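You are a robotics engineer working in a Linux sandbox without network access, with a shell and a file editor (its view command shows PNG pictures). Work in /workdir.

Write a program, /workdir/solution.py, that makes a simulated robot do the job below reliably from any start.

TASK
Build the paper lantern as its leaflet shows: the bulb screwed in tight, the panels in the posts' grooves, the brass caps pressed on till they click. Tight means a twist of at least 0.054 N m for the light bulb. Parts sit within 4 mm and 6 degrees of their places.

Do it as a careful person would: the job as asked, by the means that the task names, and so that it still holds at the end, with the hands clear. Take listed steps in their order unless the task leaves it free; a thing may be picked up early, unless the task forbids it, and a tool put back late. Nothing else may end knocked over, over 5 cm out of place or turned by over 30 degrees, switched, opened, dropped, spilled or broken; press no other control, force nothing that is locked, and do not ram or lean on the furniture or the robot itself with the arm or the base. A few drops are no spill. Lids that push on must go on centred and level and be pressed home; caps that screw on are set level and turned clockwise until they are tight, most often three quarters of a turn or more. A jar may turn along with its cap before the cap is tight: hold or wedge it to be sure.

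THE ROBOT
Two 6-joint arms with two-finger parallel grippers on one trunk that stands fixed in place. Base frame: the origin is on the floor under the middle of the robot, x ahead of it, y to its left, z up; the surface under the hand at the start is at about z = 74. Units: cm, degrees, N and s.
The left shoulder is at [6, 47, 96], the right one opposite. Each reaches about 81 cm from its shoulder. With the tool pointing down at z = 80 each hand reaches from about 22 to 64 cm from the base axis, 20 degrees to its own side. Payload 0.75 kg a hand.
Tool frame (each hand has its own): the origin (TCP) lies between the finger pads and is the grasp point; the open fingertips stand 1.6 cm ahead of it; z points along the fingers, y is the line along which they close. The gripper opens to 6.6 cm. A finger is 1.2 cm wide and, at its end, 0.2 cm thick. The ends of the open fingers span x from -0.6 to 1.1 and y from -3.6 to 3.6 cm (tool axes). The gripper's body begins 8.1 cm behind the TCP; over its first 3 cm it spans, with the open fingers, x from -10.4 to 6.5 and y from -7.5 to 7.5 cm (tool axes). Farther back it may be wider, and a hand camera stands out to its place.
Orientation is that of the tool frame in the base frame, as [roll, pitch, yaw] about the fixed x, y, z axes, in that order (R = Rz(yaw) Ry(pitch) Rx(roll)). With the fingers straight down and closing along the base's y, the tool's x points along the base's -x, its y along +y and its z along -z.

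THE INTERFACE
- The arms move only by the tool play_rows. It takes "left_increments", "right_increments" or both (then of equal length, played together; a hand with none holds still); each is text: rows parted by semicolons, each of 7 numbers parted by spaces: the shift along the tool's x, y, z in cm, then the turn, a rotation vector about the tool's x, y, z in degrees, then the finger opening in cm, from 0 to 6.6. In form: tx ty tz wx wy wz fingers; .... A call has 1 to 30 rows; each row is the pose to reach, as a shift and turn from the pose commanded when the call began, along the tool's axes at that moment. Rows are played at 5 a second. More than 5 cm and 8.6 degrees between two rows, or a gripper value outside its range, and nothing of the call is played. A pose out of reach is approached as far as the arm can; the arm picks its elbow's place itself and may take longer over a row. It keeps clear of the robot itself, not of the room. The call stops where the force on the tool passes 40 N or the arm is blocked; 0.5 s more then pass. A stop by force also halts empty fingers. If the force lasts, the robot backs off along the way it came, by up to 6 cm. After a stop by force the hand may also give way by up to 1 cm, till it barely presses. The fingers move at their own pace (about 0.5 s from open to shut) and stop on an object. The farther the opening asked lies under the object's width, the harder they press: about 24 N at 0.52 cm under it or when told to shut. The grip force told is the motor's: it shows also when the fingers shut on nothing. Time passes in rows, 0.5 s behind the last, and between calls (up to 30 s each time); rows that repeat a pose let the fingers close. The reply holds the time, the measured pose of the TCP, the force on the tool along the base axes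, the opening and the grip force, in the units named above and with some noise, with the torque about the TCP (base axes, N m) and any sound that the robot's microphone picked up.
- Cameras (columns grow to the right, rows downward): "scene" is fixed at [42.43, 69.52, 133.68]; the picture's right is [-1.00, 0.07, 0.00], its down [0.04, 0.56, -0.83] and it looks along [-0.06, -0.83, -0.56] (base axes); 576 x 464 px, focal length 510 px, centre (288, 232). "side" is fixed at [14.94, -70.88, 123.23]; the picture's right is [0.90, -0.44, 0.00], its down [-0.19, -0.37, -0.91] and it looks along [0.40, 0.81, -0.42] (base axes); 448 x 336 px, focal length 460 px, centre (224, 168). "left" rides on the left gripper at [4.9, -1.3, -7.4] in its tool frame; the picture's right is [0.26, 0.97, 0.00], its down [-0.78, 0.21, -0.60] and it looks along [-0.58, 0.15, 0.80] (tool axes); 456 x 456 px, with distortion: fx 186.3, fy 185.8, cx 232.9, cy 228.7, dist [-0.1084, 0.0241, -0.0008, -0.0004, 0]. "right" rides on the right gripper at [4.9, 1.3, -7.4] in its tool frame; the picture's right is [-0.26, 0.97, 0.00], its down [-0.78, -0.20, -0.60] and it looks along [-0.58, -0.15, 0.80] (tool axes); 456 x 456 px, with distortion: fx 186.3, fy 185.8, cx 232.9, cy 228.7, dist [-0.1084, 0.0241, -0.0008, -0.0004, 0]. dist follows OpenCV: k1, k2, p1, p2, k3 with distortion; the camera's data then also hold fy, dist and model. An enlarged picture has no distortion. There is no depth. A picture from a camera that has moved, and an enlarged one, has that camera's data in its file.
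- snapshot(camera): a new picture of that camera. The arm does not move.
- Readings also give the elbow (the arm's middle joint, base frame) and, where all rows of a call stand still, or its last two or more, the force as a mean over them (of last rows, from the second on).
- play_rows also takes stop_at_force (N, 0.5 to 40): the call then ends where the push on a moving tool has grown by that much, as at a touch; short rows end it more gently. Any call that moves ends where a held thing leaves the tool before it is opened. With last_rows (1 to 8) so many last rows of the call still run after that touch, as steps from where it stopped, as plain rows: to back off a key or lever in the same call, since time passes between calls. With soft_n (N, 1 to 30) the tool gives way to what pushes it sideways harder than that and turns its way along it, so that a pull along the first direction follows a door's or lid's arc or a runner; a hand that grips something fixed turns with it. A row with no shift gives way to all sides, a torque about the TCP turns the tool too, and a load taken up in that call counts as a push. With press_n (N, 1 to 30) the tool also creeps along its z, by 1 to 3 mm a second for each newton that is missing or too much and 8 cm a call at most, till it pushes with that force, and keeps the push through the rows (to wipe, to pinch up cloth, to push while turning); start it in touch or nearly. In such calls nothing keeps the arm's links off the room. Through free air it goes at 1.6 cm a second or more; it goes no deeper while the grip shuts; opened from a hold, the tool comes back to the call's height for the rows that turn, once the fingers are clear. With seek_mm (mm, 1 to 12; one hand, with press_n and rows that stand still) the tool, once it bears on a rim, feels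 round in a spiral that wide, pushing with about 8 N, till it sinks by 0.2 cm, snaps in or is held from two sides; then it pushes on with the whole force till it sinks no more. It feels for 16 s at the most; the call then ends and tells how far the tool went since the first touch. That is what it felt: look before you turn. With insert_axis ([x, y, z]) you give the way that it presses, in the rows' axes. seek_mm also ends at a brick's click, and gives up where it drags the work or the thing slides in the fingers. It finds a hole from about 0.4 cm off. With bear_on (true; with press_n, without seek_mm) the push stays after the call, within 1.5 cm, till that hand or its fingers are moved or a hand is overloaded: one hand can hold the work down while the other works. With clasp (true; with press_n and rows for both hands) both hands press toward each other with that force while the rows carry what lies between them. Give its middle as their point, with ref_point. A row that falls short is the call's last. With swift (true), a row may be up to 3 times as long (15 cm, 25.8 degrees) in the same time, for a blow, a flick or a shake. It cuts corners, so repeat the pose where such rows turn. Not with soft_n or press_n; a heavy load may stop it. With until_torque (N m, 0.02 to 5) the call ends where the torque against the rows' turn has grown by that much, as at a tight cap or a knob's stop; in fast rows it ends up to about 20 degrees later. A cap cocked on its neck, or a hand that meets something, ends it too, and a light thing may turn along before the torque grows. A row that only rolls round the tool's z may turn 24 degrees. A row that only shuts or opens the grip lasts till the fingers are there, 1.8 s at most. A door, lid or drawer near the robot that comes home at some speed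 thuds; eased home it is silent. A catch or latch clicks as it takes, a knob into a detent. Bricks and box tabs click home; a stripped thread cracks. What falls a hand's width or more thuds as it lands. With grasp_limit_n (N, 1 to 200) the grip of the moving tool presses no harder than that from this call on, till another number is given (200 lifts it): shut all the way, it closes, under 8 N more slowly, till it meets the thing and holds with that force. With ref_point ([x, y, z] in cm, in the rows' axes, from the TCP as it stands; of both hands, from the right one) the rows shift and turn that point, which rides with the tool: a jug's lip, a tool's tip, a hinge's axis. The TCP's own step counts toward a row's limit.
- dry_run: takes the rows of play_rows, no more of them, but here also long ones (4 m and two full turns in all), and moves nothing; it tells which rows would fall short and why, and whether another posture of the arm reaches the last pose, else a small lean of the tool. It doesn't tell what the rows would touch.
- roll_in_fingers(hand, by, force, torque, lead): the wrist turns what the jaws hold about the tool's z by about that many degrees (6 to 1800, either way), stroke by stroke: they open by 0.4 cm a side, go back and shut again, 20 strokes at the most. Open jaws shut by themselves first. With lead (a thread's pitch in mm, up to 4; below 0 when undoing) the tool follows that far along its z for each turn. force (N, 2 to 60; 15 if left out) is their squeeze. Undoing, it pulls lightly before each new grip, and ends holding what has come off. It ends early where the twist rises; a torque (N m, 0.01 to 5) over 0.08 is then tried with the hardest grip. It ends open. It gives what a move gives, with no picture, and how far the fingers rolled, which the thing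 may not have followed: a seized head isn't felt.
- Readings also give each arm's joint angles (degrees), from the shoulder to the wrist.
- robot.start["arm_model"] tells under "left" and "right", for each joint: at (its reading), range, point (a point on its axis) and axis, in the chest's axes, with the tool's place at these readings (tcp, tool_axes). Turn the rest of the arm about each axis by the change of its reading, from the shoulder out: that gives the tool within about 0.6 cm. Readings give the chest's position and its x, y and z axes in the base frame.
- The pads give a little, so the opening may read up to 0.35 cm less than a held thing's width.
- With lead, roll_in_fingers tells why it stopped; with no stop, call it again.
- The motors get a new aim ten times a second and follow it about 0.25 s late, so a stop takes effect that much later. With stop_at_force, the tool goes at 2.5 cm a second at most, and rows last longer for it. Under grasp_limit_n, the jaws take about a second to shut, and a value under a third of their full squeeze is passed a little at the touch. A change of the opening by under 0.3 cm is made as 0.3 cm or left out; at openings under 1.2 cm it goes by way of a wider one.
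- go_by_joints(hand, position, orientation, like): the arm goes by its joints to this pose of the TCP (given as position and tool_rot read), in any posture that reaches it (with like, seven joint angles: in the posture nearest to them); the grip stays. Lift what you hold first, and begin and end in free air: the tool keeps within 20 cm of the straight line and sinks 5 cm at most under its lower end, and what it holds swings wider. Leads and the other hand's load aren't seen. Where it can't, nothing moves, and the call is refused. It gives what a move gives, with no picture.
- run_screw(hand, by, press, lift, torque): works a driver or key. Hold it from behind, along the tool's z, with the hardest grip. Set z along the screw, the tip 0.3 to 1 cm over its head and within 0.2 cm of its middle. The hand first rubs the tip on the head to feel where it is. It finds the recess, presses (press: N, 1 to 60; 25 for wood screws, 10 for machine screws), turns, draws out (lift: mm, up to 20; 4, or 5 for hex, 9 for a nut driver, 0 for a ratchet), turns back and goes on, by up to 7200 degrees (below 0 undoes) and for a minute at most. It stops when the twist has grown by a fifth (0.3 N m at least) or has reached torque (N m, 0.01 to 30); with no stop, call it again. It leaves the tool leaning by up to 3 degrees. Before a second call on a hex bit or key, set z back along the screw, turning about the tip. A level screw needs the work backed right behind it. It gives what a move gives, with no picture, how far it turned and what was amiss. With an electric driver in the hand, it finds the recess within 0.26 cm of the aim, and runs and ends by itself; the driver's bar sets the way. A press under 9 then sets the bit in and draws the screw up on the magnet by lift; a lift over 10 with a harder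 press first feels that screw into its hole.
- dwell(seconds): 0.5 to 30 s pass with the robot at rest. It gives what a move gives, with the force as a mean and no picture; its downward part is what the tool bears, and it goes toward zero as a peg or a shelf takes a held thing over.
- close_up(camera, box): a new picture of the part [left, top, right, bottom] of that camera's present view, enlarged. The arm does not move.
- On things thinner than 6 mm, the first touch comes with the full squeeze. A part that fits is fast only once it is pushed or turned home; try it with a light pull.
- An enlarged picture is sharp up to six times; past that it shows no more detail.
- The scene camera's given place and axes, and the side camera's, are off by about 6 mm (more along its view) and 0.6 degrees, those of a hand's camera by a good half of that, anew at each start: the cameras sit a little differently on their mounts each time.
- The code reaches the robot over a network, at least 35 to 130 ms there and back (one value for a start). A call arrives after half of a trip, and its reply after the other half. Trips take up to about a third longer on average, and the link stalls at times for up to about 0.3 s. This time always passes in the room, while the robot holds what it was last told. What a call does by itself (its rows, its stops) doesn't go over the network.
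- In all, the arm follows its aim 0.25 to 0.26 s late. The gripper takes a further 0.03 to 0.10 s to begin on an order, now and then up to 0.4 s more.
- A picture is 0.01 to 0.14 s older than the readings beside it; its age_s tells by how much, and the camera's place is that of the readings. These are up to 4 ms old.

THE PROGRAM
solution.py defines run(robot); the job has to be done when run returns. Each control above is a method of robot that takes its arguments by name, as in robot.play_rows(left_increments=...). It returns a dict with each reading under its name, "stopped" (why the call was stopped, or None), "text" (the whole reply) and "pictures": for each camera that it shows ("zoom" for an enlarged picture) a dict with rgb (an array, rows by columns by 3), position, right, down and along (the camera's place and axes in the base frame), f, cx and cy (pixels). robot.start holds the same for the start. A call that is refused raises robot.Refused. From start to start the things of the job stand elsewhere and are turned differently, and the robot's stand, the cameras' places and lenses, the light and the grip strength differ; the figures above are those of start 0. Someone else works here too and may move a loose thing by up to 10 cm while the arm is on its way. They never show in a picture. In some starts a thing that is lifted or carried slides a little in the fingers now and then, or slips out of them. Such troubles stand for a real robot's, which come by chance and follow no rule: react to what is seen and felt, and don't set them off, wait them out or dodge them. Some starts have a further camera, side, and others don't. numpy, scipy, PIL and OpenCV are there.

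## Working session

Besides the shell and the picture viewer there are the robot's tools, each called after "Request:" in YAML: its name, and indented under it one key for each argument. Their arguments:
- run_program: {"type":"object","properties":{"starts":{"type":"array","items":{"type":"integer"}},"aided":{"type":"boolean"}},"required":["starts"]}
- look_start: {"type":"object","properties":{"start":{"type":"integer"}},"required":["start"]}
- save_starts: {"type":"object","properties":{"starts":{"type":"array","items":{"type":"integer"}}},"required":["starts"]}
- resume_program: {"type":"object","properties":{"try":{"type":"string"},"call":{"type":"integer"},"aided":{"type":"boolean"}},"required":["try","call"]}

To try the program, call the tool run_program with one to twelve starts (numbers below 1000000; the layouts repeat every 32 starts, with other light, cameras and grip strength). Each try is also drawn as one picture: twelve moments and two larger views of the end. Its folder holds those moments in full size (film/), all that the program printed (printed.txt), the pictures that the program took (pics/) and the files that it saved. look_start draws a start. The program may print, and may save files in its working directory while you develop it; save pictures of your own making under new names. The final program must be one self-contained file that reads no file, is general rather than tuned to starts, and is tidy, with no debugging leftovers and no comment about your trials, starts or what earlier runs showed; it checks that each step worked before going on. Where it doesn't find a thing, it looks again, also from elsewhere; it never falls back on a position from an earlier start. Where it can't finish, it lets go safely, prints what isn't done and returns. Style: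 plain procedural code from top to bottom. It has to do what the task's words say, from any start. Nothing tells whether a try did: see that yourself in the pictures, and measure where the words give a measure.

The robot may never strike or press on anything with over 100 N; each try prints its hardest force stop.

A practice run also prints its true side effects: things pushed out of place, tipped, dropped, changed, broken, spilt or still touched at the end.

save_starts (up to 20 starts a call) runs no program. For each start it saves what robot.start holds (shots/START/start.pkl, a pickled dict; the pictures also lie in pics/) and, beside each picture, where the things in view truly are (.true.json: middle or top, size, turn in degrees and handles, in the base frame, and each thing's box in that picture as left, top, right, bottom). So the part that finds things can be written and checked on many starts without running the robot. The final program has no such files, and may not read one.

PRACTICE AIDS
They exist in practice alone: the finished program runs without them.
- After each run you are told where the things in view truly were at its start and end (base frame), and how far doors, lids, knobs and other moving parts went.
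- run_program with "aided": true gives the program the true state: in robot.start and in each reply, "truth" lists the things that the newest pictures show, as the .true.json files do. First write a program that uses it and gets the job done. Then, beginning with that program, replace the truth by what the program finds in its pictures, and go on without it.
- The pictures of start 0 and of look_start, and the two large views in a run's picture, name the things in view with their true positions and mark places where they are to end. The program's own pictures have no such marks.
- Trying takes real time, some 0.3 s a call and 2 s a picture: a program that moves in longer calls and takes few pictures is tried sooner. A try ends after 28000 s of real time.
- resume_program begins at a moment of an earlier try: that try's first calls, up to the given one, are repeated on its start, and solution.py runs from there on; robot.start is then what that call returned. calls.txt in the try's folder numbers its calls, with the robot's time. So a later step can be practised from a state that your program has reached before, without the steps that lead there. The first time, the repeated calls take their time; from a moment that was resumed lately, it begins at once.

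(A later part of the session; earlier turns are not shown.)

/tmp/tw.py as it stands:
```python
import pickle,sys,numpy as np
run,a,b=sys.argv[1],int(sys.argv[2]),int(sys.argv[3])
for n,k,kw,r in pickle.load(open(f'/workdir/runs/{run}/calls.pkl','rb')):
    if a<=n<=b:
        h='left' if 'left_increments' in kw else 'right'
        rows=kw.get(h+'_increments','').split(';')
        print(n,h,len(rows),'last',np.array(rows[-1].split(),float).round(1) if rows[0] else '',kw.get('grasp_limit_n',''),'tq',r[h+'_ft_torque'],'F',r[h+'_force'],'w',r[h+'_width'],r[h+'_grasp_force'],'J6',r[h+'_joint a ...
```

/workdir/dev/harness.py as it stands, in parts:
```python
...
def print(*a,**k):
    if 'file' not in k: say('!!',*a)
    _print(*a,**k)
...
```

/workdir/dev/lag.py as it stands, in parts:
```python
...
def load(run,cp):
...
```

```bash
cd /workdir && python3 /tmp/tw.py 026_start0 88 122 | cut -c1-170; python3 /tmp/tw.py 026_start3 170 183 | cut -c1-170; grep -n "base" shots/0/pics/*scene*.true.json | head; python3 -c "
import json,glob
print([t for t in json.load(open(glob.glob('shots/0/pics/*scene*.true.json')[0])) if 'base' in str(t) or 'rack' in str(t) or 'sock' in str(t)])" | cut -c1-1500
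```

```text
88 right 3 last [ 0.1  0.1  2.8 -0.1  0.1 -0.   5.2]  tq [0.02, 0.09, -0.01] F [-7.6, -7.4, 2.3] w 5.2 0.1 J6 -50.3
89 right 3 last [-0.  0.  0.  0.  0.  0.  0.] 200 tq [-0.01, 0.21, 0.07] F [-3.7, -3.6, 2.2] w 3.18 24.3 J6 -50.3
90 right 3 last [-1.3 -0.2 -1.6  1.1 -1.9  0.9  0. ]  tq [-0.01, 0.14, 0.27] F [7.4, 7.4, -5.3] w 3.18 24.2 J6 -50.6
91 right 1 last [ 0.1 -0.1 -0.   0.8  0.2  0.9  0. ]  tq [-0.03, 0.27, 0.31] F [10.5, 8.5, -5.0] w 3.18 23.8 J6 -49.5
92 right 1 last [ 0.  -0.  -0.   0.6 -0.   1.1  0. ]  tq [-0.07, 0.32, 0.24] F [10.2, 8.5, -5.3] w 3.18 23.7 J6 -47.3
93 right 1 last [ 0.  -0.  -0.   0.4 -0.   0.6  0. ]  tq [-0.17, 0.16, 0.23] F [5.4, 4.7, -4.8] w 3.18 24.2 J6 -46.5
94 right 3 last [ 0.2  1.4  1.7 -0.5  0.9  0.4  0. ]  tq [0.1, 0.05, 0.04] F [-9.9, -12.8, 0.9] w 3.18 24.4 J6 -43.5
95 right 3 last [-1.1  2.2  0.6 -1.   0.2 -1.1  0. ]  tq [0.19, 0.08, 0.0] F [-4.8, -9.7, -1.0] w 3.18 24.0 J6 -40.5
96 right 3 last [-1.2  2.4  0.6 -0.8 -0.1 -1.3  0. ]  tq [-0.14, 0.08, 0.06] F [1.9, -2.8, -2.9] w 3.18 23.7 J6 -39.4
97 right 2 last [-1.   1.6  0.5  0.1 -0.4 -0.2  0. ]  tq [-0.08, 0.19, -0.03] F [-5.1, -11.0, 1.8] w 3.14 22.6 J6 -36.8
98 right 2 last [-1.1  0.3 -1.4  0.1 -1.1 -0.5  0. ]  tq [-0.18, -0.02, -0.16] F [17.9, 12.2, -7.3] w 3.11 22.5 J6 -37.2
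99 right 1 last [-0.   0.3  0.  -0.2 -0.  -0.4  0. ]  tq [0.03, -0.37, -0.24] F [13.3, 7.2, -8.0] w 3.11 22.3 J6 -37.2
100 right 1 last [-0.   0.3  0.  -0.3  0.  -0.4  0. ]  tq [-0.14, -0.01, -0.18] F [17.0, 10.6, -7.6] w 3.11 23.2 J6 -37.2
101 right 2 last [ 1.   0.4  1.4 -1.   1.3 -0.2  0. ]  tq [-0.05, -0.25, -0.26] F [8.6, 0.4, -3.6] w 3.12 22.9 J6 -38.0
102 right 6 last [ 1.9 -3.9 -0.6  2.4  0.8  3.7  0. ]  tq [-0.12, 0.09, -0.03] F [-4.4, -4.2, 4.5] w 3.12 23.2 J6 -37.5
103 right 3 last [0.  0.  0.  0.  0.  0.  5.4]  tq [-0.15, 0.03, 0.05] F [4.5, 4.0, -0.2] w 5.41 0.1 J6 -37.2
104 right 5 last [-0.7 -0.1 -5.7  0.1 -0.7 -0.2  5.4]  tq [0.11, -0.09, -0.03] F [7.4, 7.6, -4.5] w 5.41 0.0 J6 -39.2
107 right 21 last [ 19.6  18.6 -51.3   8.1  11.7  18.8   5.4]  tq [0.12, -0.05, 0.02] F [0.6, 1.4, 2.6] w 5.41 0.1 J6 -1.0
108 left 21 last [-27.7   8.3  45.6 -18.9   3.  -62.2   5.2]  tq [0.09, 0.13, 0.09] F [-6.4, 9.3, 1.4] w 5.2 0.1 J6 66.6
110 left 2 last [ 0.  -0.   1.5  0.1 -0.1 -0.1  5.2]  tq [0.1, 0.1, 0.06] F [-6.7, 8.2, 0.7] w 5.2 0.1 J6 66.6
111 left 3 last [-0.   0.1  2.8 -0.  -0.  -0.   5.2]  tq [0.09, 0.1, 0.05] F [-6.9, 7.5, 1.8] w 5.2 0.1 J6 66.7
112 left 3 last [0. 0. 0. 0. 0. 0. 0.] 200 tq [-0.27, -0.18, -0.12] F [-8.0, 10.1, 0.8] w 3.18 24.4 J6 66.9
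113 left 3 last [-0.6 -0.2 -1.5  1.6 -0.9  2.2  0. ]  tq [0.0, 0.15, 0.28] F [7.2, -10.2, -3.1] w 3.18 24.1 J6 66.1
114 left 2 last [ 0.1 -0.1 -0.   0.9  0.3  2.8  0. ]  tq [0.39, 0.15, 0.24] F [9.0, -11.0, -3.5] w 3.17 24.0 J6 62.1
115 left 2 last [ 0.  -0.  -0.   0.5  0.   1.8  0. ]  tq [0.33, 0.1, 0.14] F [8.5, -10.9, -4.8] w 3.16 23.7 J6 60.4
116 left 2 last [ 0.1 -0.1 -0.   0.6  0.   2.2  0. ]  tq [0.32, 0.08, 0.12] F [8.2, -10.6, -4.1] w 3.14 24.4 J6 58.1
117 left 1 last [ 0.   0.1 -0.  -0.1 -0.1 -0.2  0. ]  tq [0.29, 0.13, 0.09] F [9.4, -11.7, -4.0] w 3.14 23.8 J6 57.8
118 left 1 last [ 0.1  0.3 -0.  -0.2 -0.1 -0.2  0. ]  tq [0.05, -0.02, -0.03] F [10.3, -13.1, -7.2] w 3.14 24.2 J6 57.3
119 left 1 last [ 0.1  0.4 -0.  -0.2 -0.  -0.6  0. ]  tq [0.06, 0.1, -0.1] F [11.6, -13.6, -6.5] w 3.14 24.2 J6 57.4
120 left 1 last [ 0.3 -0.  -0.1 -0.1  0.  -0.5  0. ]  tq [0.13, -0.02, -0.15] F [11.8, -12.4, -7.4] w 3.14 23.2 J6 58.2
121 left 3 last [ 0.   0.4  1.7 -0.5  1.3  1.1  0. ]  tq [-0.23, -0.15, -0.18] F [-9.4, 11.0, 4.6] w 3.14 23.4 J6 57.1
122 left 3 last [0.  0.  0.  0.  0.  0.  5.4]  tq [0.12, 0.1, 0.03] F [-4.7, 4.3, 2.4] w 5.44 0.0 J6 57.1
170 left 1 last [ 0.1  0.5 -0.5 -1.1  0.1 -0.3  5.2]  tq [0.13, 0.16, 0.03] F [-3.9, 5.5, 1.3] w 5.21 0.1 J6 -80.5
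171 left 3 last [0. 0. 0. 0. 0. 0. 0.] 200 tq [0.23, 0.16, 0.05] F [-3.1, 6.1, 3.7] w 3.12 27.8 J6 -80.4
172 left 3 last [ 0.2  0.6 -2.2 -2.1  0.   3.8  0. ]  tq [0.41, 0.33, 0.28] F [9.7, -16.1, -5.8] w 3.12 27.6 J6 -82.4
173 left 3 last [ 0.2 -0.5  0.4  0.8  0.   5.   0. ]  tq [-0.02, 0.15, 0.4] F [11.1, -15.7, -5.6] w 3.15 27.8 J6 -86.4
174 left 3 last [ 0.1 -0.1  0.   0.  -0.   4.8  0. ]  tq [0.31, 0.25, 0.3] F [12.6, -19.0, -4.9] w 3.17 28.4 J6 -92.7
175 left 3 last [-0.2 -0.3  1.5  1.5 -0.2  3.4  0. ]  tq [-0.02, -0.03, 0.22] F [-4.2, 5.2, 1.6] w 3.17 27.5 J6 -95.7
176 left 3 last [-0.2  0.1 -1.6 -1.5  0.2 -0.1  0. ]  tq [0.47, 0.19, 0.04] F [12.8, -19.3, -4.8] w 3.17 27.7 J6 -96.8
177 left 2 last [-0.3 -0.3  0.  -0.  -0.  -0.8  0. ]  tq [0.35, 0.21, 0.0] F [12.7, -18.2, -5.9] w 3.17 27.7 J6 -96.4
178 left 1 last [-0.3 -0.2 -0.  -0.  -0.  -0.5  0. ]  tq [0.12, 0.07, -0.04] F [14.3, -17.2, -6.2] w 3.17 27.4 J6 -96.2
179 left 2 last [-0.3 -0.3 -0.  -0.  -0.  -0.3  0. ]  tq [0.4, 0.2, -0.01] F [14.3, -17.3, -5.9] w 3.17 28.0 J6 -95.2
180 left 1 last [-0.3 -0.  -0.  -0.  -0.   0.2  0. ]  tq [0.3, 0.22, -0.09] F [16.5, -18.4, -6.8] w 3.17 27.9 J6 -95.0
181 left 1 last [-0.3  0.  -0.  -0.  -0.   0.3  0. ]  tq [0.37, 0.19, 0.01] F [15.3, -17.3, -6.0] w 3.17 28.1 J6 -94.5
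182 left 4 last [ 1.2 -0.4  1.9  2.  -0.2 -0.8  0. ]  tq [-0.32, -0.25, 0.05] F [-10.2, 15.7, 3.4] w 3.15 27.8 J6 -94.7
183 left 3 last [ 0.   0.  -0.   0.   0.   0.   5.4]  tq [0.17, 0.08, 0.02] F [-5.1, 6.1, 2.1] w 5.45 0.0 J6 -94.8
1:{"time_s": 0.0, "things": [{"name": "lantern base", "centre": [49.4, 0.5, 76.4], "size": [14.0, 14.0, 4.8], "yaw": 94.0, "tilt": 0, "foot_top_z": [74.0, 78.8], "box": [174, 256, 262, 327]}, {"name": "lantern post", "centre": [35.5, 23.3, 82.8], "size": [1.6, 1.6, 17.6], "yaw": -90.0, "tilt": 0, "foot_top_z": [74.0, 91.6], "box": [305, 304, 322, 396]}, {"name": "lantern post", "centre": [35.5, 18.1, 82.8], "size": [1.6, 1.6, 17.6], "yaw": 90.0, "tilt": 0, "foot_top_z": [74.0, 91.6], "box": [302, 277, 317, 366]}, {"name": "lantern post", "centre": [35.5, 12.9, 82.8], "size": [1.6, 1.6, 17.6], "yaw": 0.0, "tilt": 0, "foot_top_z": [74.0, 91.6], "box": [299, 253, 312, 340]}, {"name": "lantern post", "centre": [35.5, 7.7, 82.8], "size": [1.6, 1.6, 17.6], "yaw": -90.0, "tilt": 0, "foot_top_z": [74.0, 91.6], "box": [296, 232, 309, 316]}, {"name": "paper panel", "centre": [47.3, 20.0, 81.1], "size": [9.8, 0.5, 13.4], "yaw": -90.0, "tilt": 2, "foot_top_z": [74.4, 87.8], "box": [218, 289, 228, 412]}, {"name": "paper panel", "centre": [51.7, 20.0, 81.1], "size": [9.8, 0.5, 13.4], "yaw": -90.0, "tilt": 2, "foot_top_z": [74.4, 87.8], "box": [178, 290, 201, 413]}, {"name": "paper panel", "centre": [55.3, 20.0, 81.1], "size": [9.8, 0.5, 13.4], "yaw": -90.0, "tilt": 2, "foot_top_z": [74.4, 87.8], "box": [151, 292, 175, 415]}, {"name": "paper panel", "centre": [59.7, 20.0, 81.1], "size": [9.8, 0.5, 13.4], "yaw": -90.0, "tilt": 2, "foot_top_z": [74.4, 87.8], "box": [111, 293, 147, 417]}, {"name": "lantern top frame", "centre": [54.3, -17.5, 76.3], "size": [13.4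, 13.4, 4.6], "yaw": -88.0, "tilt": 0, "foot_top_z": [74.0, 78.6], "box": [161, 204, 232, 259]}, {"name": "light bulb", "centre": [41.3, -21.4, 75.5], "size": [3.5, 3.5, 7.3], "yaw": 72.0, "tilt": 79, "foot_top_z": [73.1, 77.9], "box": [253, 205, 272, 233]}, {"name": "brass post cap", "centre": [32.6, 1.3, 74.8], "size": [1.7, 1.7, 2.7], "yaw": -7.0, "tilt": 90, "foot_top_z": [74.0, 75.7], "box": [316, 286, 322, 295]}, {"name": "brass post cap", "centre": [42.9, 22.5, 74.8], "size": [1.7, 1.7, 2.7], "yaw": 21.0, "tilt": 90, "foot_top_z": [74.0, 75.7], "box": [249, 384, 269, 400]}, {"name": "brass post cap", "centre": [29.8, -8.8, 74.8], "size": [1.7, 1.7, 2.7], "yaw": 36.0, "tilt": 90, "foot_top_z": [74.0, 75.7], "box": [317, 249, 331, 260]}, {"name": "brass post cap", "centre": [62.2, -6.9, 74.8], "size": [1.7, 1.7, 2.7], "yaw": -163.0, "tilt": 90, "foot_top_z": [74.0, 75.7], "box": [142, 264, 158, 275]}, {"name": "yellow valve", "centre": [36.6, -29.3, 78.2], "size": [2.9, 2.9, 7.8], "yaw": -90.0, "tilt": 0, "foot_top_z": [74.3, 82.0], "box": [275, 173, 288, 203]}]}
[]
```

```bash
cd /workdir && ls runs; for s in 0 2 3; do echo == $s; ./lg 025_start$s | sed -n '/set_base/,$p' | grep -A14 "pick_up.*base" | cut -c1-220 | head -24; done
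```

```text
002_start5
003_start0
004_start0
005_start0
006_start0
007_start0
007_start1
007_start3
008_start5
009_start0
010_start0
011_start0
012_start0
013_start0
013_start1
013_start3
014_start0
015_start0
016_start0
017_start0
018_start0
019_start0
020_start0
021_start0
022_start0
023_start0
023_start1
023_start13
023_start5
024_start0
024_start1
024_start10
024_start13
024_start2
024_start3
024_start4
024_start5
024_start6
024_start7
025_start0
025_start1
025_start2
025_start3
026_start0
026_start1
026_start2
026_start3
== 0
[73 152s] pick_up left base lean 15 az -41 at [ 0.11 -0.11  4.93] [49.67  0.67 73.99] yaw 3.6 tilt 0.1
[81 175s]   -> line_up None sd 0.243 mm [489.6  15.  747.1] deg [ 1.5  0.5 12.8]
[81 175s]   -> pick_up width 3.04
[81 175s] put_down left [45.7   6.79 74.03] yaw -90.0 tilt 0.0
[84 180s]    reply play_rows stops so far: 1, the hardest at 40 N | stopped in row 19 (left hand): the force on the tool passed its limit at 40 N (the readings are from after the stop); the commanded pose is now the meas
[85 181s]    reply go_by_joints stops so far: 1, the hardest at 40 N
[86 182s]    reply play_rows stops so far: 1, the hardest at 40 N
[87 183s]    reply play_rows stops so far: 2, the hardest at 40 N | stopped in row 4 (left hand): the force on the tool passed its limit at 40 N (the readings are from after the stop); the commanded pose is now the measu
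[88 184s]    reply go_by_joints stops so far: 2, the hardest at 40 N
[88 184s] !! Trouble: no free way.
[89 185s]    reply play_rows stops so far: 2, the hardest at 40 N
[89 185s] put_down left [45.7   6.79 74.03] yaw -90.0 tilt 0.0
[92 187s]    reply play_rows stops so far: 3, the hardest at 40 N | stopped in row 3 (left hand): the force on the tool passed its limit at 40 N (the readings are from after the stop); the commanded pose is now the measu
[93 188s]    reply go_by_joints stops so far: 3, the hardest at 40 N
[94 189s]    reply play_rows stops so far: 3, the hardest at 40 N
== 2
[70 148s] pick_up left base lean 15 az -37 at [-0.   -0.16  4.93] [49.4   3.42 73.98] yaw 53.0 tilt 0.1
[77 168s]   -> line_up None sd 0.299 mm [487.2  44.8 744.6] deg [ 2.3 -0.8 52.8]
[77 168s]   -> pick_up width 3.02
[77 168s] put_down left [45.18  6.09 74.04] yaw 0.0 tilt 0.0
[80 170s]    reply play_rows stops so far: 1, the hardest at 40 N | stopped in row 6 (left hand): the force on the tool passed its limit at 40 N (the readings are from after the stop); the commanded pose is now the measu
[81 171s]    reply go_by_joints stops so far: 1, the hardest at 40 N
[82 172s]    reply play_rows stops so far: 1, the hardest at 40 N
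[83 174s]    reply play_rows stops so far: 2, the hardest at 40 N | stopped in row 6 (left hand): the force on the tool passed its limit at 40 N (the readings are from after the stop); the commanded pose is now the measu
[84 175s]    reply go_by_joints stops so far: 2, the hardest at 40 N
[84 175s] !! Trouble: no free way.
[85 176s]    reply play_rows stops so far: 2, the hardest at 40 N
[85 176s] put_down left [45.18  6.09 74.04] yaw 0.0 tilt 0.0
[88 179s]    reply play_rows stops so far: 3, the hardest at 40 N | stopped in row 7 (left hand): the force on the tool passed its limit at 40 N (the readings are from after the stop); the commanded pose is now the measu
[89 180s]    reply go_by_joints stops so far: 3, the hardest at 40 N
[90 181s]    reply play_rows stops so far: 3, the hardest at 40 N
== 3
[84 192s] pick_up right base lean 30 az 33 at [0.01 0.   4.99] [52.96 -2.71 73.99] yaw 18.4 tilt 0.2
[92 206s]   -> line_up None sd 0.228 mm [523.8 -33.5 738.9] deg [-0.2  0.2 18.4]
[92 206s]   -> pick_up width 3.17
[92 206s] put_down right [40.87  1.18 74.  ] yaw 90.0 tilt 0.0
[96 209s]    reply play_rows stops so far: 1, the hardest at 40 N | stopped in row 8 (right hand): the force on the tool passed its limit at 40 N (the readings are from after the stop); the commanded pose is now the meas
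[97 209s]    reply go_by_joints stops so far: 1, the hardest at 40 N
[98 210s]    reply play_rows stops so far: 1, the hardest at 40 N
[99 213s]    reply play_rows stops so far: 2, the hardest at 40 N | stopped in row 11 (right hand): the force on the tool passed its limit at 40 N (the readings are from after the stop); the commanded pose is now the mea
[100 214s]    reply go_by_joints stops so far: 2, the hardest at 40 N
[100 214s] !! Trouble: no free way.
[101 215s]    reply play_rows stops so far: 2, the hardest at 40 N
[101 215s] put_down right [40.87  1.18 74.  ] yaw 90.0 tilt 0.0
[105 218s]    reply play_rows stops so far: 3, the hardest at 40 N | stopped in row 5 (right hand): the force on the tool passed its limit at 40 N (the readings are from after the stop); the commanded pose is now the mea
[106 219s]    reply go_by_joints stops so far: 3, the hardest at 40 N
[107 220s]    reply play_rows stops so far: 3, the hardest at 40 N
```

```bash
cd /workdir && python3 /tmp/tw.py 025_start0 77 84 | cut -c1-200; python3 /tmp/tw.py 025_start3 88 96 | cut -c1-200;  python3 dev/calls.py 025_start0 left 77 84 | cut -c1-200; python3 dev/calls.py 025_start3 right 88 96 | cut -c1-200; cat dev/calls.py
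```

```text
77 left 1 last [ 0.1 -0.1  0.1  0.1  0.4 -0.1  5.2]  tq [-0.04, -0.11, -0.02] F [-6.7, 8.5, 0.8] w 5.2 0.0 J6 7.4
78 left 3 last [-0.2  0.3  2.8 -0.3 -0.5  0.1  5.2]  tq [0.1, 0.14, -0.01] F [-8.9, 10.7, 2.4] w 5.2 0.0 J6 7.4
79 left 3 last [0. 0. 0. 0. 0. 0. 0.] 200 tq [-0.23, -0.09, -0.1] F [-12.4, 12.7, 1.9] w 3.14 24.2 J6 7.3
80 left 8 last [-2.5 -0.3 -7.1  0.4 -2.5  0.4  0. ]  tq [-0.16, -0.1, 0.0] F [17.1, -18.4, -19.7] w 3.04 21.5 J6 7.2
84 left 30 last [ 7.5  1.8 -1.8 26.2  2.2 98.9  0. ]  tq [-0.11, 0.07, 0.03] F [-0.8, 2.3, -6.4] w 3.04 21.2 J6 -89.3
88 right 3 last [ 0.   0.1  2.8 -0.2  0.1  0.1  5.2]  tq [-0.13, 0.02, -0.02] F [-7.7, -8.5, 1.2] w 5.13 0.1 J6 17.2
89 right 1 last [-0.1  0.1  0.   0.1 -0.2 -0.   5.2]  tq [0.09, -0.14, 0.05] F [-8.5, -9.2, 1.3] w 5.13 0.1 J6 17.2
90 right 3 last [ 0.  0. -0.  0.  0.  0.  0.] 200 tq [-0.04, 0.0, -0.03] F [-4.9, -3.8, 1.0] w 3.17 28.0 J6 17.2
91 right 8 last [-4.6 -0.4 -6.3 -0.3 -3.4  0.2  0. ]  tq [0.26, -0.12, -0.07] F [21.2, 21.7, -22.6] w 3.17 27.7 J6 16.7
96 right 18 last [  7.6  10.7  -4.1 -36.    2.5 -61.1   0. ]  tq [0.17, 0.49, 0.27] F [-4.8, -4.4, -0.7] w 3.17 27.9 J6 3.9
77 play 1 [48.85, 1.12, 81.74] [-178.2, 14.2, 140.6] 5.2 0.0 [-6.7, 8.5, 0.8] [-0.04, -0.11, -0.02]
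78 play 3 [49.4, 0.64, 79.15] [-178.4, 14.3, 140.5] 5.2 0.0 [-8.9, 10.7, 2.4] [0.1, 0.14, -0.01]
79 play 3 [49.49, 0.62, 79.16] [-178.5, 14.3, 140.5] 3.14 24.2 [-12.4, 12.7, 1.9] [-0.23, -0.09, -0.1]
80 play 8 [48.83, 1.26, 80.11] [-179.0, 11.0, 140.3] 3.04 21.5 [17.1, -18.4, -19.7] [-0.16, -0.1, 0.0]
84 play 30 [49.01, -1.88, 84.24] [164.0, 14.9, 47.2] 3.04 21.2 [-0.8, 2.3, -6.4] [-0.11, 0.07, 0.03]
88 play 3 [52.65, -2.03, 78.81] [-176.8, 29.2, -142.4] 5.13 0.1 [-7.7, -8.5, 1.2] [-0.13, 0.02, -0.02]
89 play 1 [52.81, -1.84, 78.88] [-176.8, 29.4, -142.5] 5.13 0.1 [-8.5, -9.2, 1.3] [0.09, -0.14, 0.05]
90 play 3 [52.78, -1.79, 78.9] [-176.9, 29.5, -142.5] 3.17 28.0 [-4.9, -3.8, 1.0] [-0.04, 0.0, -0.03]
91 play 8 [52.35, -2.43, 78.88] [-176.5, 26.3, -143.1] 3.17 27.7 [21.2, 21.7, -22.6] [0.26, -0.12, -0.07]
96 play 18 [51.26, -3.18, 78.86] [-175.9, 21.1, -134.7] 3.17 27.9 [-4.8, -4.4, -0.7] [0.17, 0.49, 0.27]
import pickle,sys,glob,numpy as np
for n,k,kw,r in pickle.load(open(glob.glob(f'/workdir/runs/{sys.argv[1]}*/calls.pkl')[0],'rb')):
    h=sys.argv[2]
    if int(sys.argv[3])<=n<=int(sys.argv[4]): print(n,k[:4],len(kw.get(h+'_increments','').split(';')),r[h+'_position'],r[h+'_tool_rot'],r[h+'_width'],r[h+'_grasp_force'],r[h+'_force'],r[h+'_ft_torque'])
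```

```bash
cd /workdir && cat dev/tools.py | head -60; ls dev; cat runs/026_start0/calls.txt | sed -n 80,90p | cut -c1-120; cat src/c_* | sed -n '/^def match_shape/,$p'
```

```text
import pickle,time,json,glob,os
from PIL import Image
np.set_printoptions(precision=2,suppress=True,linewidth=200)
KIND={'lantern base':'base','lantern top frame':'frame','lantern post':'post','paper panel':'panel','brass post cap':'cap','light bulb':'bulb'}
def truepose(t):
    n=t['name'];x,y,z=t['centre'];a=t['yaw']*DEG
    if 'bulb' in n: return shift(x,y,z)@turn_z(a+np.pi)@turn_y(t['tilt']*DEG)@shift(0,0,-t['size'][2]/2)
    if 'cap' in n: return shift(x,y,z)@turn_z(a)@turn_y(t['tilt']*DEG)@shift(0,0,-t['size'][2]/2)
    return flat_pose(x,y,a,z-t['size'][2]/2)
def true_parts(tru):
    out={};cnt={}
    for t in sorted(tru,key=lambda t:(t['name'],t['centre'])):
        k=KIND.get(t['name'])
        if k:
            cnt[k]=cnt.get(k,0)+1;out[k if k in('base','frame','bulb') else '%s %d'%(k,cnt[k])]=truepose(t)
    return out
def put_truth(cell,tru):
    P=true_parts(tru)
    for n,T in P.items():
        k=kind_of(n);set_frame(cell,n,T,{'panel':doubt((.05,.3,.03),(2,.2,.5)),'cap':doubt(.06,1),'bulb':doubt(.2,2),'post':doubt((.05,.05,.03),(.3,.3,1))}.get(k,doubt((.05,.05,.01),(.05,.05,.5))))
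    p=P['post 1'][:3,3];set_frame(cell,'racks',flat_pose(p[0],p[1]+7.8,0),doubt(.05,.1))
    if 'set_scenery' in globals(): set_scenery(cell)
def loadpic(f):
    p=json.load(open(f[:-4]+'.json'));p['rgb']=np.array(Image.open(f).convert('RGB'));return p
def draw(view,items,scale=1):
    im=cv2.resize(view['rgb'],None,fx=scale,fy=scale,interpolation=cv2.INTER_CUBIC)
    for pose,fit in items:
        px=(to_pixels(view,apply(pose,fit['samples'][0]))+0.5)*scale-0.5
        for p,a in zip(px,fit['agree']): cv2.circle(im,tuple(np.round(p*8).astype(int)),6,(0,255,0) if a>0.4 else (255,0,0),-1,cv2.LINE_AA,3)
    return im
def drawboxes(im,view,cam,bodies,col=(0,255,255),scale=1):
    for pose,boxes in bodies:
        for lo,hi in boxes:
            for l in prism(np.array([hi[:2],(lo[0],hi[1]),lo[:2],(hi[0],lo[1])]),lo[2],hi[2]):
                P=apply(inverse(cam)@pose,np.linspace(l[0],l[1],6))
                if (P[:,2]>1).all(): cv2.polylines(im,[np.round(((to_pixels(view,P)+.5)*scale-.5)*8).astype(np.int32)],False,col,1,cv2.LINE_AA,3)
    return im
def grid(ims,cols,out='/tmp/m.png',size=None):
    if size: ims=[cv2.resize(i,None,fx=size/max(i.shape[:2]),fy=size/max(i.shape[:2]),interpolation=cv2.INTER_AREA) for i in ims]
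    h=max(i.shape[0] for i in ims);w=max(i.shape[1] for i in ims);W=np.zeros((h*((len(ims)+cols-1)//cols),w*cols,3),np.uint8)
    for k,i in enumerate(ims): W[k//cols*h:k//cols*h+i.shape[0],k%cols*w:k%cols*w+i.shape[1]]=i
    Image.fromarray(W).save(out)
class Fake:
    Refused=ValueError
    def __init__(s,st): s.start=st
def loadview(run,n):
    c,v=pickle.load(open(glob.glob(f'/workdir/runs/{run}*/views/%04d.pkl'%n)[0],'rb'));P=np.zeros((216,216));k=len(c['doubt']);P[:k,:k]=c['doubt'];c['doubt']=P;return c,v
def rect(v,pose,o,ex,ey,W,H,s=40):
    u,w=np.meshgrid(np.arange(W*s)/s,np.arange(H*s)/s);P=np.array(o)+u[...,None]*np.array(ex)+w[...,None]*np.array(ey)
    px=to_pixels(v,apply(pose,P.reshape(-1,3))).reshape(P.shape[:2]+(2,)).astype(np.float32)
    im=cv2.remap(v['rgb'],px[...,0],px[...,1],cv2.INTER_CUBIC)
    for k in range(W): cv2.line(im,(k*s,0),(k*s,8),(0,255,255))
    for k in range(H): cv2.line(im,(0,k*s),(8,k*s),(0,255,255))
    return im
a_geometry_old.py
aims.py
c_edges_old.py
calls.py
dims.py
e1.py
e10.py
e2.py
e3.py
e4.py
e5.py
e6.py
e7.py
e8.py
e9.py
harness.py
kin0.py
lag.py
lib.py
mm.py
mock.py
s_full.py
s_survey.py
shapes0.py
t1.py
t2.py
t3.py
t4.py
t5.py
t6.py
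t7.py
t_detect.py
t_exam.py
t_panel.py
t_plan.py
t_racks.py
t_site.py
t_take.py
tools.py
v0.py
80 179.5 s close_up
81 180.2 s close_up
82 180.8 s close_up
83 181.4 s close_up
84 181.6 s close_up
85 199.8 s play_rows
86 200.0 s close_up
87 201.2 s play_rows
88 202.4 s play_rows
89 203.8 s play_rows
90 205.0 s play_rows
def match_shape(view, shape, pose, spread, screens=()):
    """Finds a shape near its expected pose in the camera's axes. Gives None where too little of it is in view."""
    if "distance" not in view:
        find_edges(view)
    samples = edge_samples(view, shape, pose, screens)
    if len(samples[0]) < 16 or len(view["edge points"]) < 16:
        return None
    fits = []
    for twist in search_twists(view, *sample_motion(view, pose, *samples[:2]), spread):
        twist, _, agree, _ = settle_on_edges(view, pose, twist, samples, spread)
        fits.append((agree.mean() - 0.005 * twist @ np.linalg.solve(spread, twist), twist))
    twist = max(fits, key=lambda fit: fit[0])[1]
    back = inverse(from_twist(twist))
    samples = edge_samples(view, shape, pose @ from_twist(twist), [(back @ s, boxes) for s, boxes in screens])
    if len(samples[0]) < 16:
        return None
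    twist, information, agree, match = settle_on_edges(view, pose, twist, samples, spread)
    return {"twist": twist, "information": information, "quality": agree.mean(), "count": len(agree),
            "surprise": twist @ np.linalg.solve(spread, twist), "samples": samples, "agree": agree, "match": match}
```

```bash
cd /workdir && sed -n '/^def examine/,$p' src/g_*
```

```text
def examine(cell, camera, name, guess, spot):
    """Takes a close picture of a guess, and enters the part if both its edges and its colours are there."""
    kind, corners = kind_of(name), corners_of_shape(shape_of(name), guess)
    view = take_view(cell, camera, round_about(np.r_[corners, corners + 15 * Z * (name == "racks")], 1.8))
    maps, probes = unexplained_colours(cell, view, kind), colour_pattern(kind)[1]
    steps = np.arange(-2, 2.1, 0.2) * (1.7 if name == "racks" else 1)
    places = grid_points(spot[0] + steps, spot[1] + steps, [TABLE])
    poses, scores, _ = colour_guesses(cell, view, maps, kind, places)
    poses, best, best_merit = poses[scores > max(0.3, scores.max(initial=0) - 0.4)], None, LEAST_MERIT[kind]
    for _ in range(12):
        if len(poses) == 0:
            break
        trial = copy_of(cell)
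        enter_part(trial, camera, name, poses[0])
        quality = measure(trial, view, name, least_count=36) or 0
        merit = quality + 0.5 * colour_score(trial, view, maps, probes, pose_of(trial, name))
        middle = corners_of(trial, name).mean(0)[None] * (1, 1, 0) + TABLE * Z
        if quality and merit > best_merit and free_places(trial, middle, 0.3, [name, *cell["lost"]], False)[0]:
            best, best_merit = trial, merit
        poses = poses[np.trace(poses[:, :3, :3] @ poses[0, :3, :3].T, axis1=1, axis2=2) < 1 + 2 * np.cos(20 * DEG)]
    if best and name == "racks":
        set_frame(cell, name, best["poses"][name], doubt((0.3, 0.3, 0.03), (0.1, 0.1, 1)))
    elif best:
        cell.update(best)
    return best is not None


def free_places(cell, places, radius, without, scenery=True):
    """Which places on the table have no known thing within a radius."""
    poses, halves = box_list(GROUND[1:] + cell["scenery"] * scenery + loose_bodies(cell, without))
    local = ((places[:, None, None] + 1.2 * Z - poses[:, None, :3, 3]) @ poses[:, :3, :3])[:, :, 0]
    return np.linalg.norm(np.maximum(np.abs(local) - halves, 0), axis=2).min(1) > radius


def search_view(cell, camera, missing, places):
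    """Looks for the missing parts in one camera's picture of these places. Gives those that are still missing."""
    view = take_view(cell, camera, places)
    missing = list(missing)
    for kind in dict.fromkeys(kind_of(name) for name in missing):
        poses, scores, spots = colour_guesses(cell, view, unexplained_colours(cell, view, kind), kind,
                                              places[free_places(cell, places, 0.5, missing)])
        left, misses = scores > 0.42, 0
        while left.any() and misses < 3 and kind in map(kind_of, missing):
            best, name = np.argmax(left), next(name for name in missing if kind_of(name) == kind)
            if examine(cell, camera, name, poses[best], spots[best]):
                missing.remove(name)
            else:
                misses += 1
            left &= np.linalg.norm(spots - spots[best], axis=1) > (2.4 if kind == "cap" else 5)
    return missing


def in_sight(cell, camera, points, name=None):
    """Which points, of the room or within a part, a camera sees, and not from too far."""
    pose = pose_of(cell, camera)
    seen = apply(inverse(pose), points)
    lens = cell["lenses"][camera]
    sighted = inside_picture(lens, seen, 20) & (np.linalg.norm(seen, axis=1) < lens["focal"][0] / 3.6)
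    for body, boxes in screens(cell, camera, name):
        sighted &= ~blocked(apply(inverse(body), points), apply(inverse(body), pose[:3, 3]), boxes)
    return sighted


def bench(cell):
    """The places on the table where a part of the kit may be."""
    if "racks" in cell["poses"]:
        return apply(pose_of(cell, "racks"), grid_points(np.arange(-9, 34, 0.5), np.arange(-46, 28, 0.5), [0]))
    return grid_points(np.arange(23, 72, 0.5), np.arange(-62, 48, 0.5), [TABLE])


def fixed_cameras(cell):
    return [camera for camera in cell["lenses"] if camera.split()[0] not in HANDS]


def free_hands(cell):
    return [hand for hand in HANDS if not cell["arms"][hand]["holds"]]


def find_parts(cell, missing, near=None, rounds=10):
    """Searches the table, or its part near a point, for parts. Gives those that were not found."""
    places = bench(cell)
    places = places if near is None else places[np.linalg.norm(places - near, axis=1) < 16]
    samples = cell["random"].permutation(places)[::20]
    samples = samples[free_places(cell, samples, 1, missing)] + Z
    unseen = np.ones(len(samples))
    cameras = fixed_cameras(cell) + [hand + " camera" for hand in HANDS if near is not None]
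    for turn in range((len(cameras) + rounds) * (len(samples) > 0)):
        if not missing:
            break
        if turn < len(cameras):
            camera = cameras[turn]
        else:
            target = samples[cell["random"].choice(len(samples), p=unseen / unseen.sum())]
            options = [(hand, q) for hand in free_hands(cell) for q in viewpoints(cell, hand, target, (28, 48), 4, count=20)]
            if not options:
                continue
            hand, q = max(options, key=lambda option: unseen @ in_sight(
                imagine_at(cell, *option), option[0] + " camera", samples))
            if not go_look(cell, hand, q):
                continue
            camera = hand + " camera"
        sighted = in_sight(cell, camera, samples)
        if sighted.any():
            unseen[sighted] *= 0.15 if turn >= len(cameras) else 0.5
            missing = search_view(cell, camera, missing, places[cKDTree(samples[sighted]).query(places)[0] < 5])
    return missing


def locate_racks(cell):
    """Looks at the row of posts from its side, which tells best where the racks are, and enters what stands in them."""
    rack = pose_of(cell, "racks")
    fronts = apply(rack, grid_points([-1.5], [-10, -5, 0, 5, 10], [3, 10, 19]))

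    def worth(option):
        trial, camera = imagine_at(cell, *option), option[0] + " camera"
        sight = unit(fronts.mean(0) - pose_of(trial, camera)[:3, 3])
        return in_sight(trial, camera, fronts).mean() + 0.5 * sight @ rack[:3, 0] - joint_travel(cell, *option) / 600

    options = [(hand, q) for hand in HANDS for q in viewpoints(cell, hand, fronts.mean(0), (26, 42), 4.5)]
    hand, q = max(options, key=worth, default=(None, None))
    insist(hand and go_look(cell, hand, q), "no free way")
    trial = dict(copy_of(cell), scenery=[])
    for name in ["racks", *SLOTS]:
        del trial["poses"][name]
    insist(examine(trial, hand + " camera", "racks", rack, rack[:3, 3]), "the racks are not seen")
    fill_racks(trial)
    set_scenery(trial)
    shown = round_about(np.concatenate([corners_of(trial, name) for name in SLOTS]), 1)
    seen = look(trial, hand + " camera", list(SLOTS), shown)
    insist(sum((seen[post] or 0) > 0.55 for post in parts(trial, "post")) >= 3, "the posts are not seen")
    cell.update(trial)
    for camera in fixed_cameras(cell):
        look(cell, camera, list(SLOTS), shown)


def is_at(cell, name, pose, parent):
    """Looks whether a lost part is at this pose on a parent, and enters it there if so."""
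    trial = copy_of(cell)
    set_frame(trial, name, pose, doubt(0.15, 2), parent)
    if (sharpen(trial, name, parent, shape_of(name)["boxes"][0], 0.05, [name], rounds=2)[name] or 0) > 0.6:
        cell.update(trial)
    return name not in cell["lost"]


def locate_lost(cell):
    """Seeks each lost part where it was taken from, near where it was lost, and then anywhere."""
    for name, spot in list(cell["lost"].items()):
        if not (name in cell["taken from"] and is_at(cell, name, *cell["taken from"][name])):
            insist(kind_of(name) in LOOKALIKES and not (find_parts(cell, [name], spot, 5) and find_parts(cell, [name])),
                   f"{name} is not found")
        if name in cell["unread"]:
            read_grooves(cell)


def check_places(cell, names):
    """Looks with the fixed cameras whether parts are still where they were, and seeks those that are not."""
    for name in names:
        points, quality = round_about(corners_of(cell, name), 1.5), None
        inner = (corners_of(cell, name) + corners_of(cell, name).mean(0)) / 2
        for camera in fixed_cameras(cell):
            if not quality and in_sight(cell, camera, inner, name).mean() > 0.7:
                quality = look(cell, camera, [name], points)[name]
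        if quality == 0:
            lose(cell, name)
    locate_lost(cell)


def set_scenery(cell):
    """Keeps the arms off what is no part of the job: the leaflets behind the kit and the other kits beside it."""
    if "racks" not in cell["poses"]:
        cell["scenery"], cell["ceiling"] = [], [(np.eye(4), np.array([((22, -90, 70), (90, 90, 93)),
                                                                       ((66, -90, 70), (90, 90, 108))], float))]
        return
    rack = pose_of(cell, "racks")
    leaning = np.array([((0, -50, 0), (12, 70, 34))], float)
    cell["scenery"] = [(rack @ shift(33.7, 0, 0) @ turn_y(28 * DEG), leaning),
                       (rack @ shift(28, -120, 0) @ turn_y(28 * DEG), leaning),
                       (rack, np.array([((-1, -110, 0), (20, -43.2, 8.6)), ((-2, -110, 0), (20.7, -42.7, 1.7)),
                                        ((-9, -110, 0), (-1, -53, 5)), ((-1.8, -36.6, 0), (2.7, -32.5, 2)),
                                        ((2.5, 15.2, 0), (26, 38, 5.5)), ((-9, 32, 0), (34, 90, 12))], float))]
    cell["ceiling"] = []


# ---------------------------------------------------------------- which way the posts' grooves face
# Of two opposite sides of a post, just one is grooved. So each side that is seen tells about one axis.

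def sides_in_view(cell, view, name):
    """For each side of a post, rows of three pixels: on its middle line and on the strips beside a groove there."""
    pose, _, _, hiding = sighting(cell, view["camera"], name)
    sides = []
    for turn in turn_z(all_round(4)):
        side = pose @ turn
        points = edge_samples(view, GROOVE_LINE, side, [(turn.T @ body, boxes) for body, boxes in grown(hiding, 0.4)])[0]
        eye = inverse(side)[:3, 3]
        width = 0.6 * np.cos(heading(eye)) * view["focal"][0] / np.linalg.norm(eye - 9 * Z)
        points = points[np.full(len(points), width > 4 and abs(heading(eye)) < 55 * DEG)]
        sides.append(to_pixels(view, apply(side, points[:, None] + np.outer((0, -0.55, 0.55), Y))))
    return sides


def note_grooves(cell, view, name):
    """Adds a picture's evidence on a post's grooves; with enough of it, turns the post's axes to face them."""
    signs, red = cell["unread"][name].copy(), np.log(cv2.GaussianBlur(view["rgb"], (0, 0), 0.7)[..., 0] + 10.0)
    for k, pixels in enumerate(sides_in_view(cell, view, name)):
        if len(pixels):
            columns, rows = np.clip(pixels + 0.5, 0, view["size"] - 1).astype(int).T
            darker = np.median((red[rows[1:], columns[1:]] - red[rows[0], columns[0]]).min(0))
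            signs[k % 2] += np.clip((darker - 0.22) / 0.18, -1, 1) * min(len(pixels) / 25, 1) * (1 if k < 2 else -1)
    cell["unread"][name] = signs
    if np.abs(signs).min() > 0.7:
        turn_frame(cell, name, heading(np.sign(signs)) - np.pi / 4)
        del cell["unread"][name]


def read_grooves(cell):
    for _ in range(8):
        posts = list(cell["unread"])
        if not posts:
            return
        shown = round_about(np.concatenate([corners_of(cell, post) for post in posts]), 0.5)
        options = [(hand, q) for hand in free_hands(cell) for q in viewpoints(cell, hand, shown.mean(0), (16, 36), 3, count=25)]
        worth = []
        for hand, q in options:
            trial = imagine_at(cell, hand, q)
            view = imagine_view(trial, hand + " camera", shown)
            news = [min(len(pixels) / 30, 1) for post in posts for k, pixels in enumerate(sides_in_view(trial, view, post))
                    if abs(cell["unread"][post][k % 2]) <= 0.7]
            worth.append(sum(news) - joint_travel(cell, hand, q) / 200)
        hand, q = options[np.argmax(worth)] if options else (None, None)
        if hand and go_look(cell, hand, q):
            view = take_view(cell, hand + " camera", shown)
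            for post in [post for post in posts if measure(cell, view, post, leeway_of(cell, post))]:
                note_grooves(cell, view, post)
    insist(not cell["unread"], "the grooves of the posts are not seen")
```

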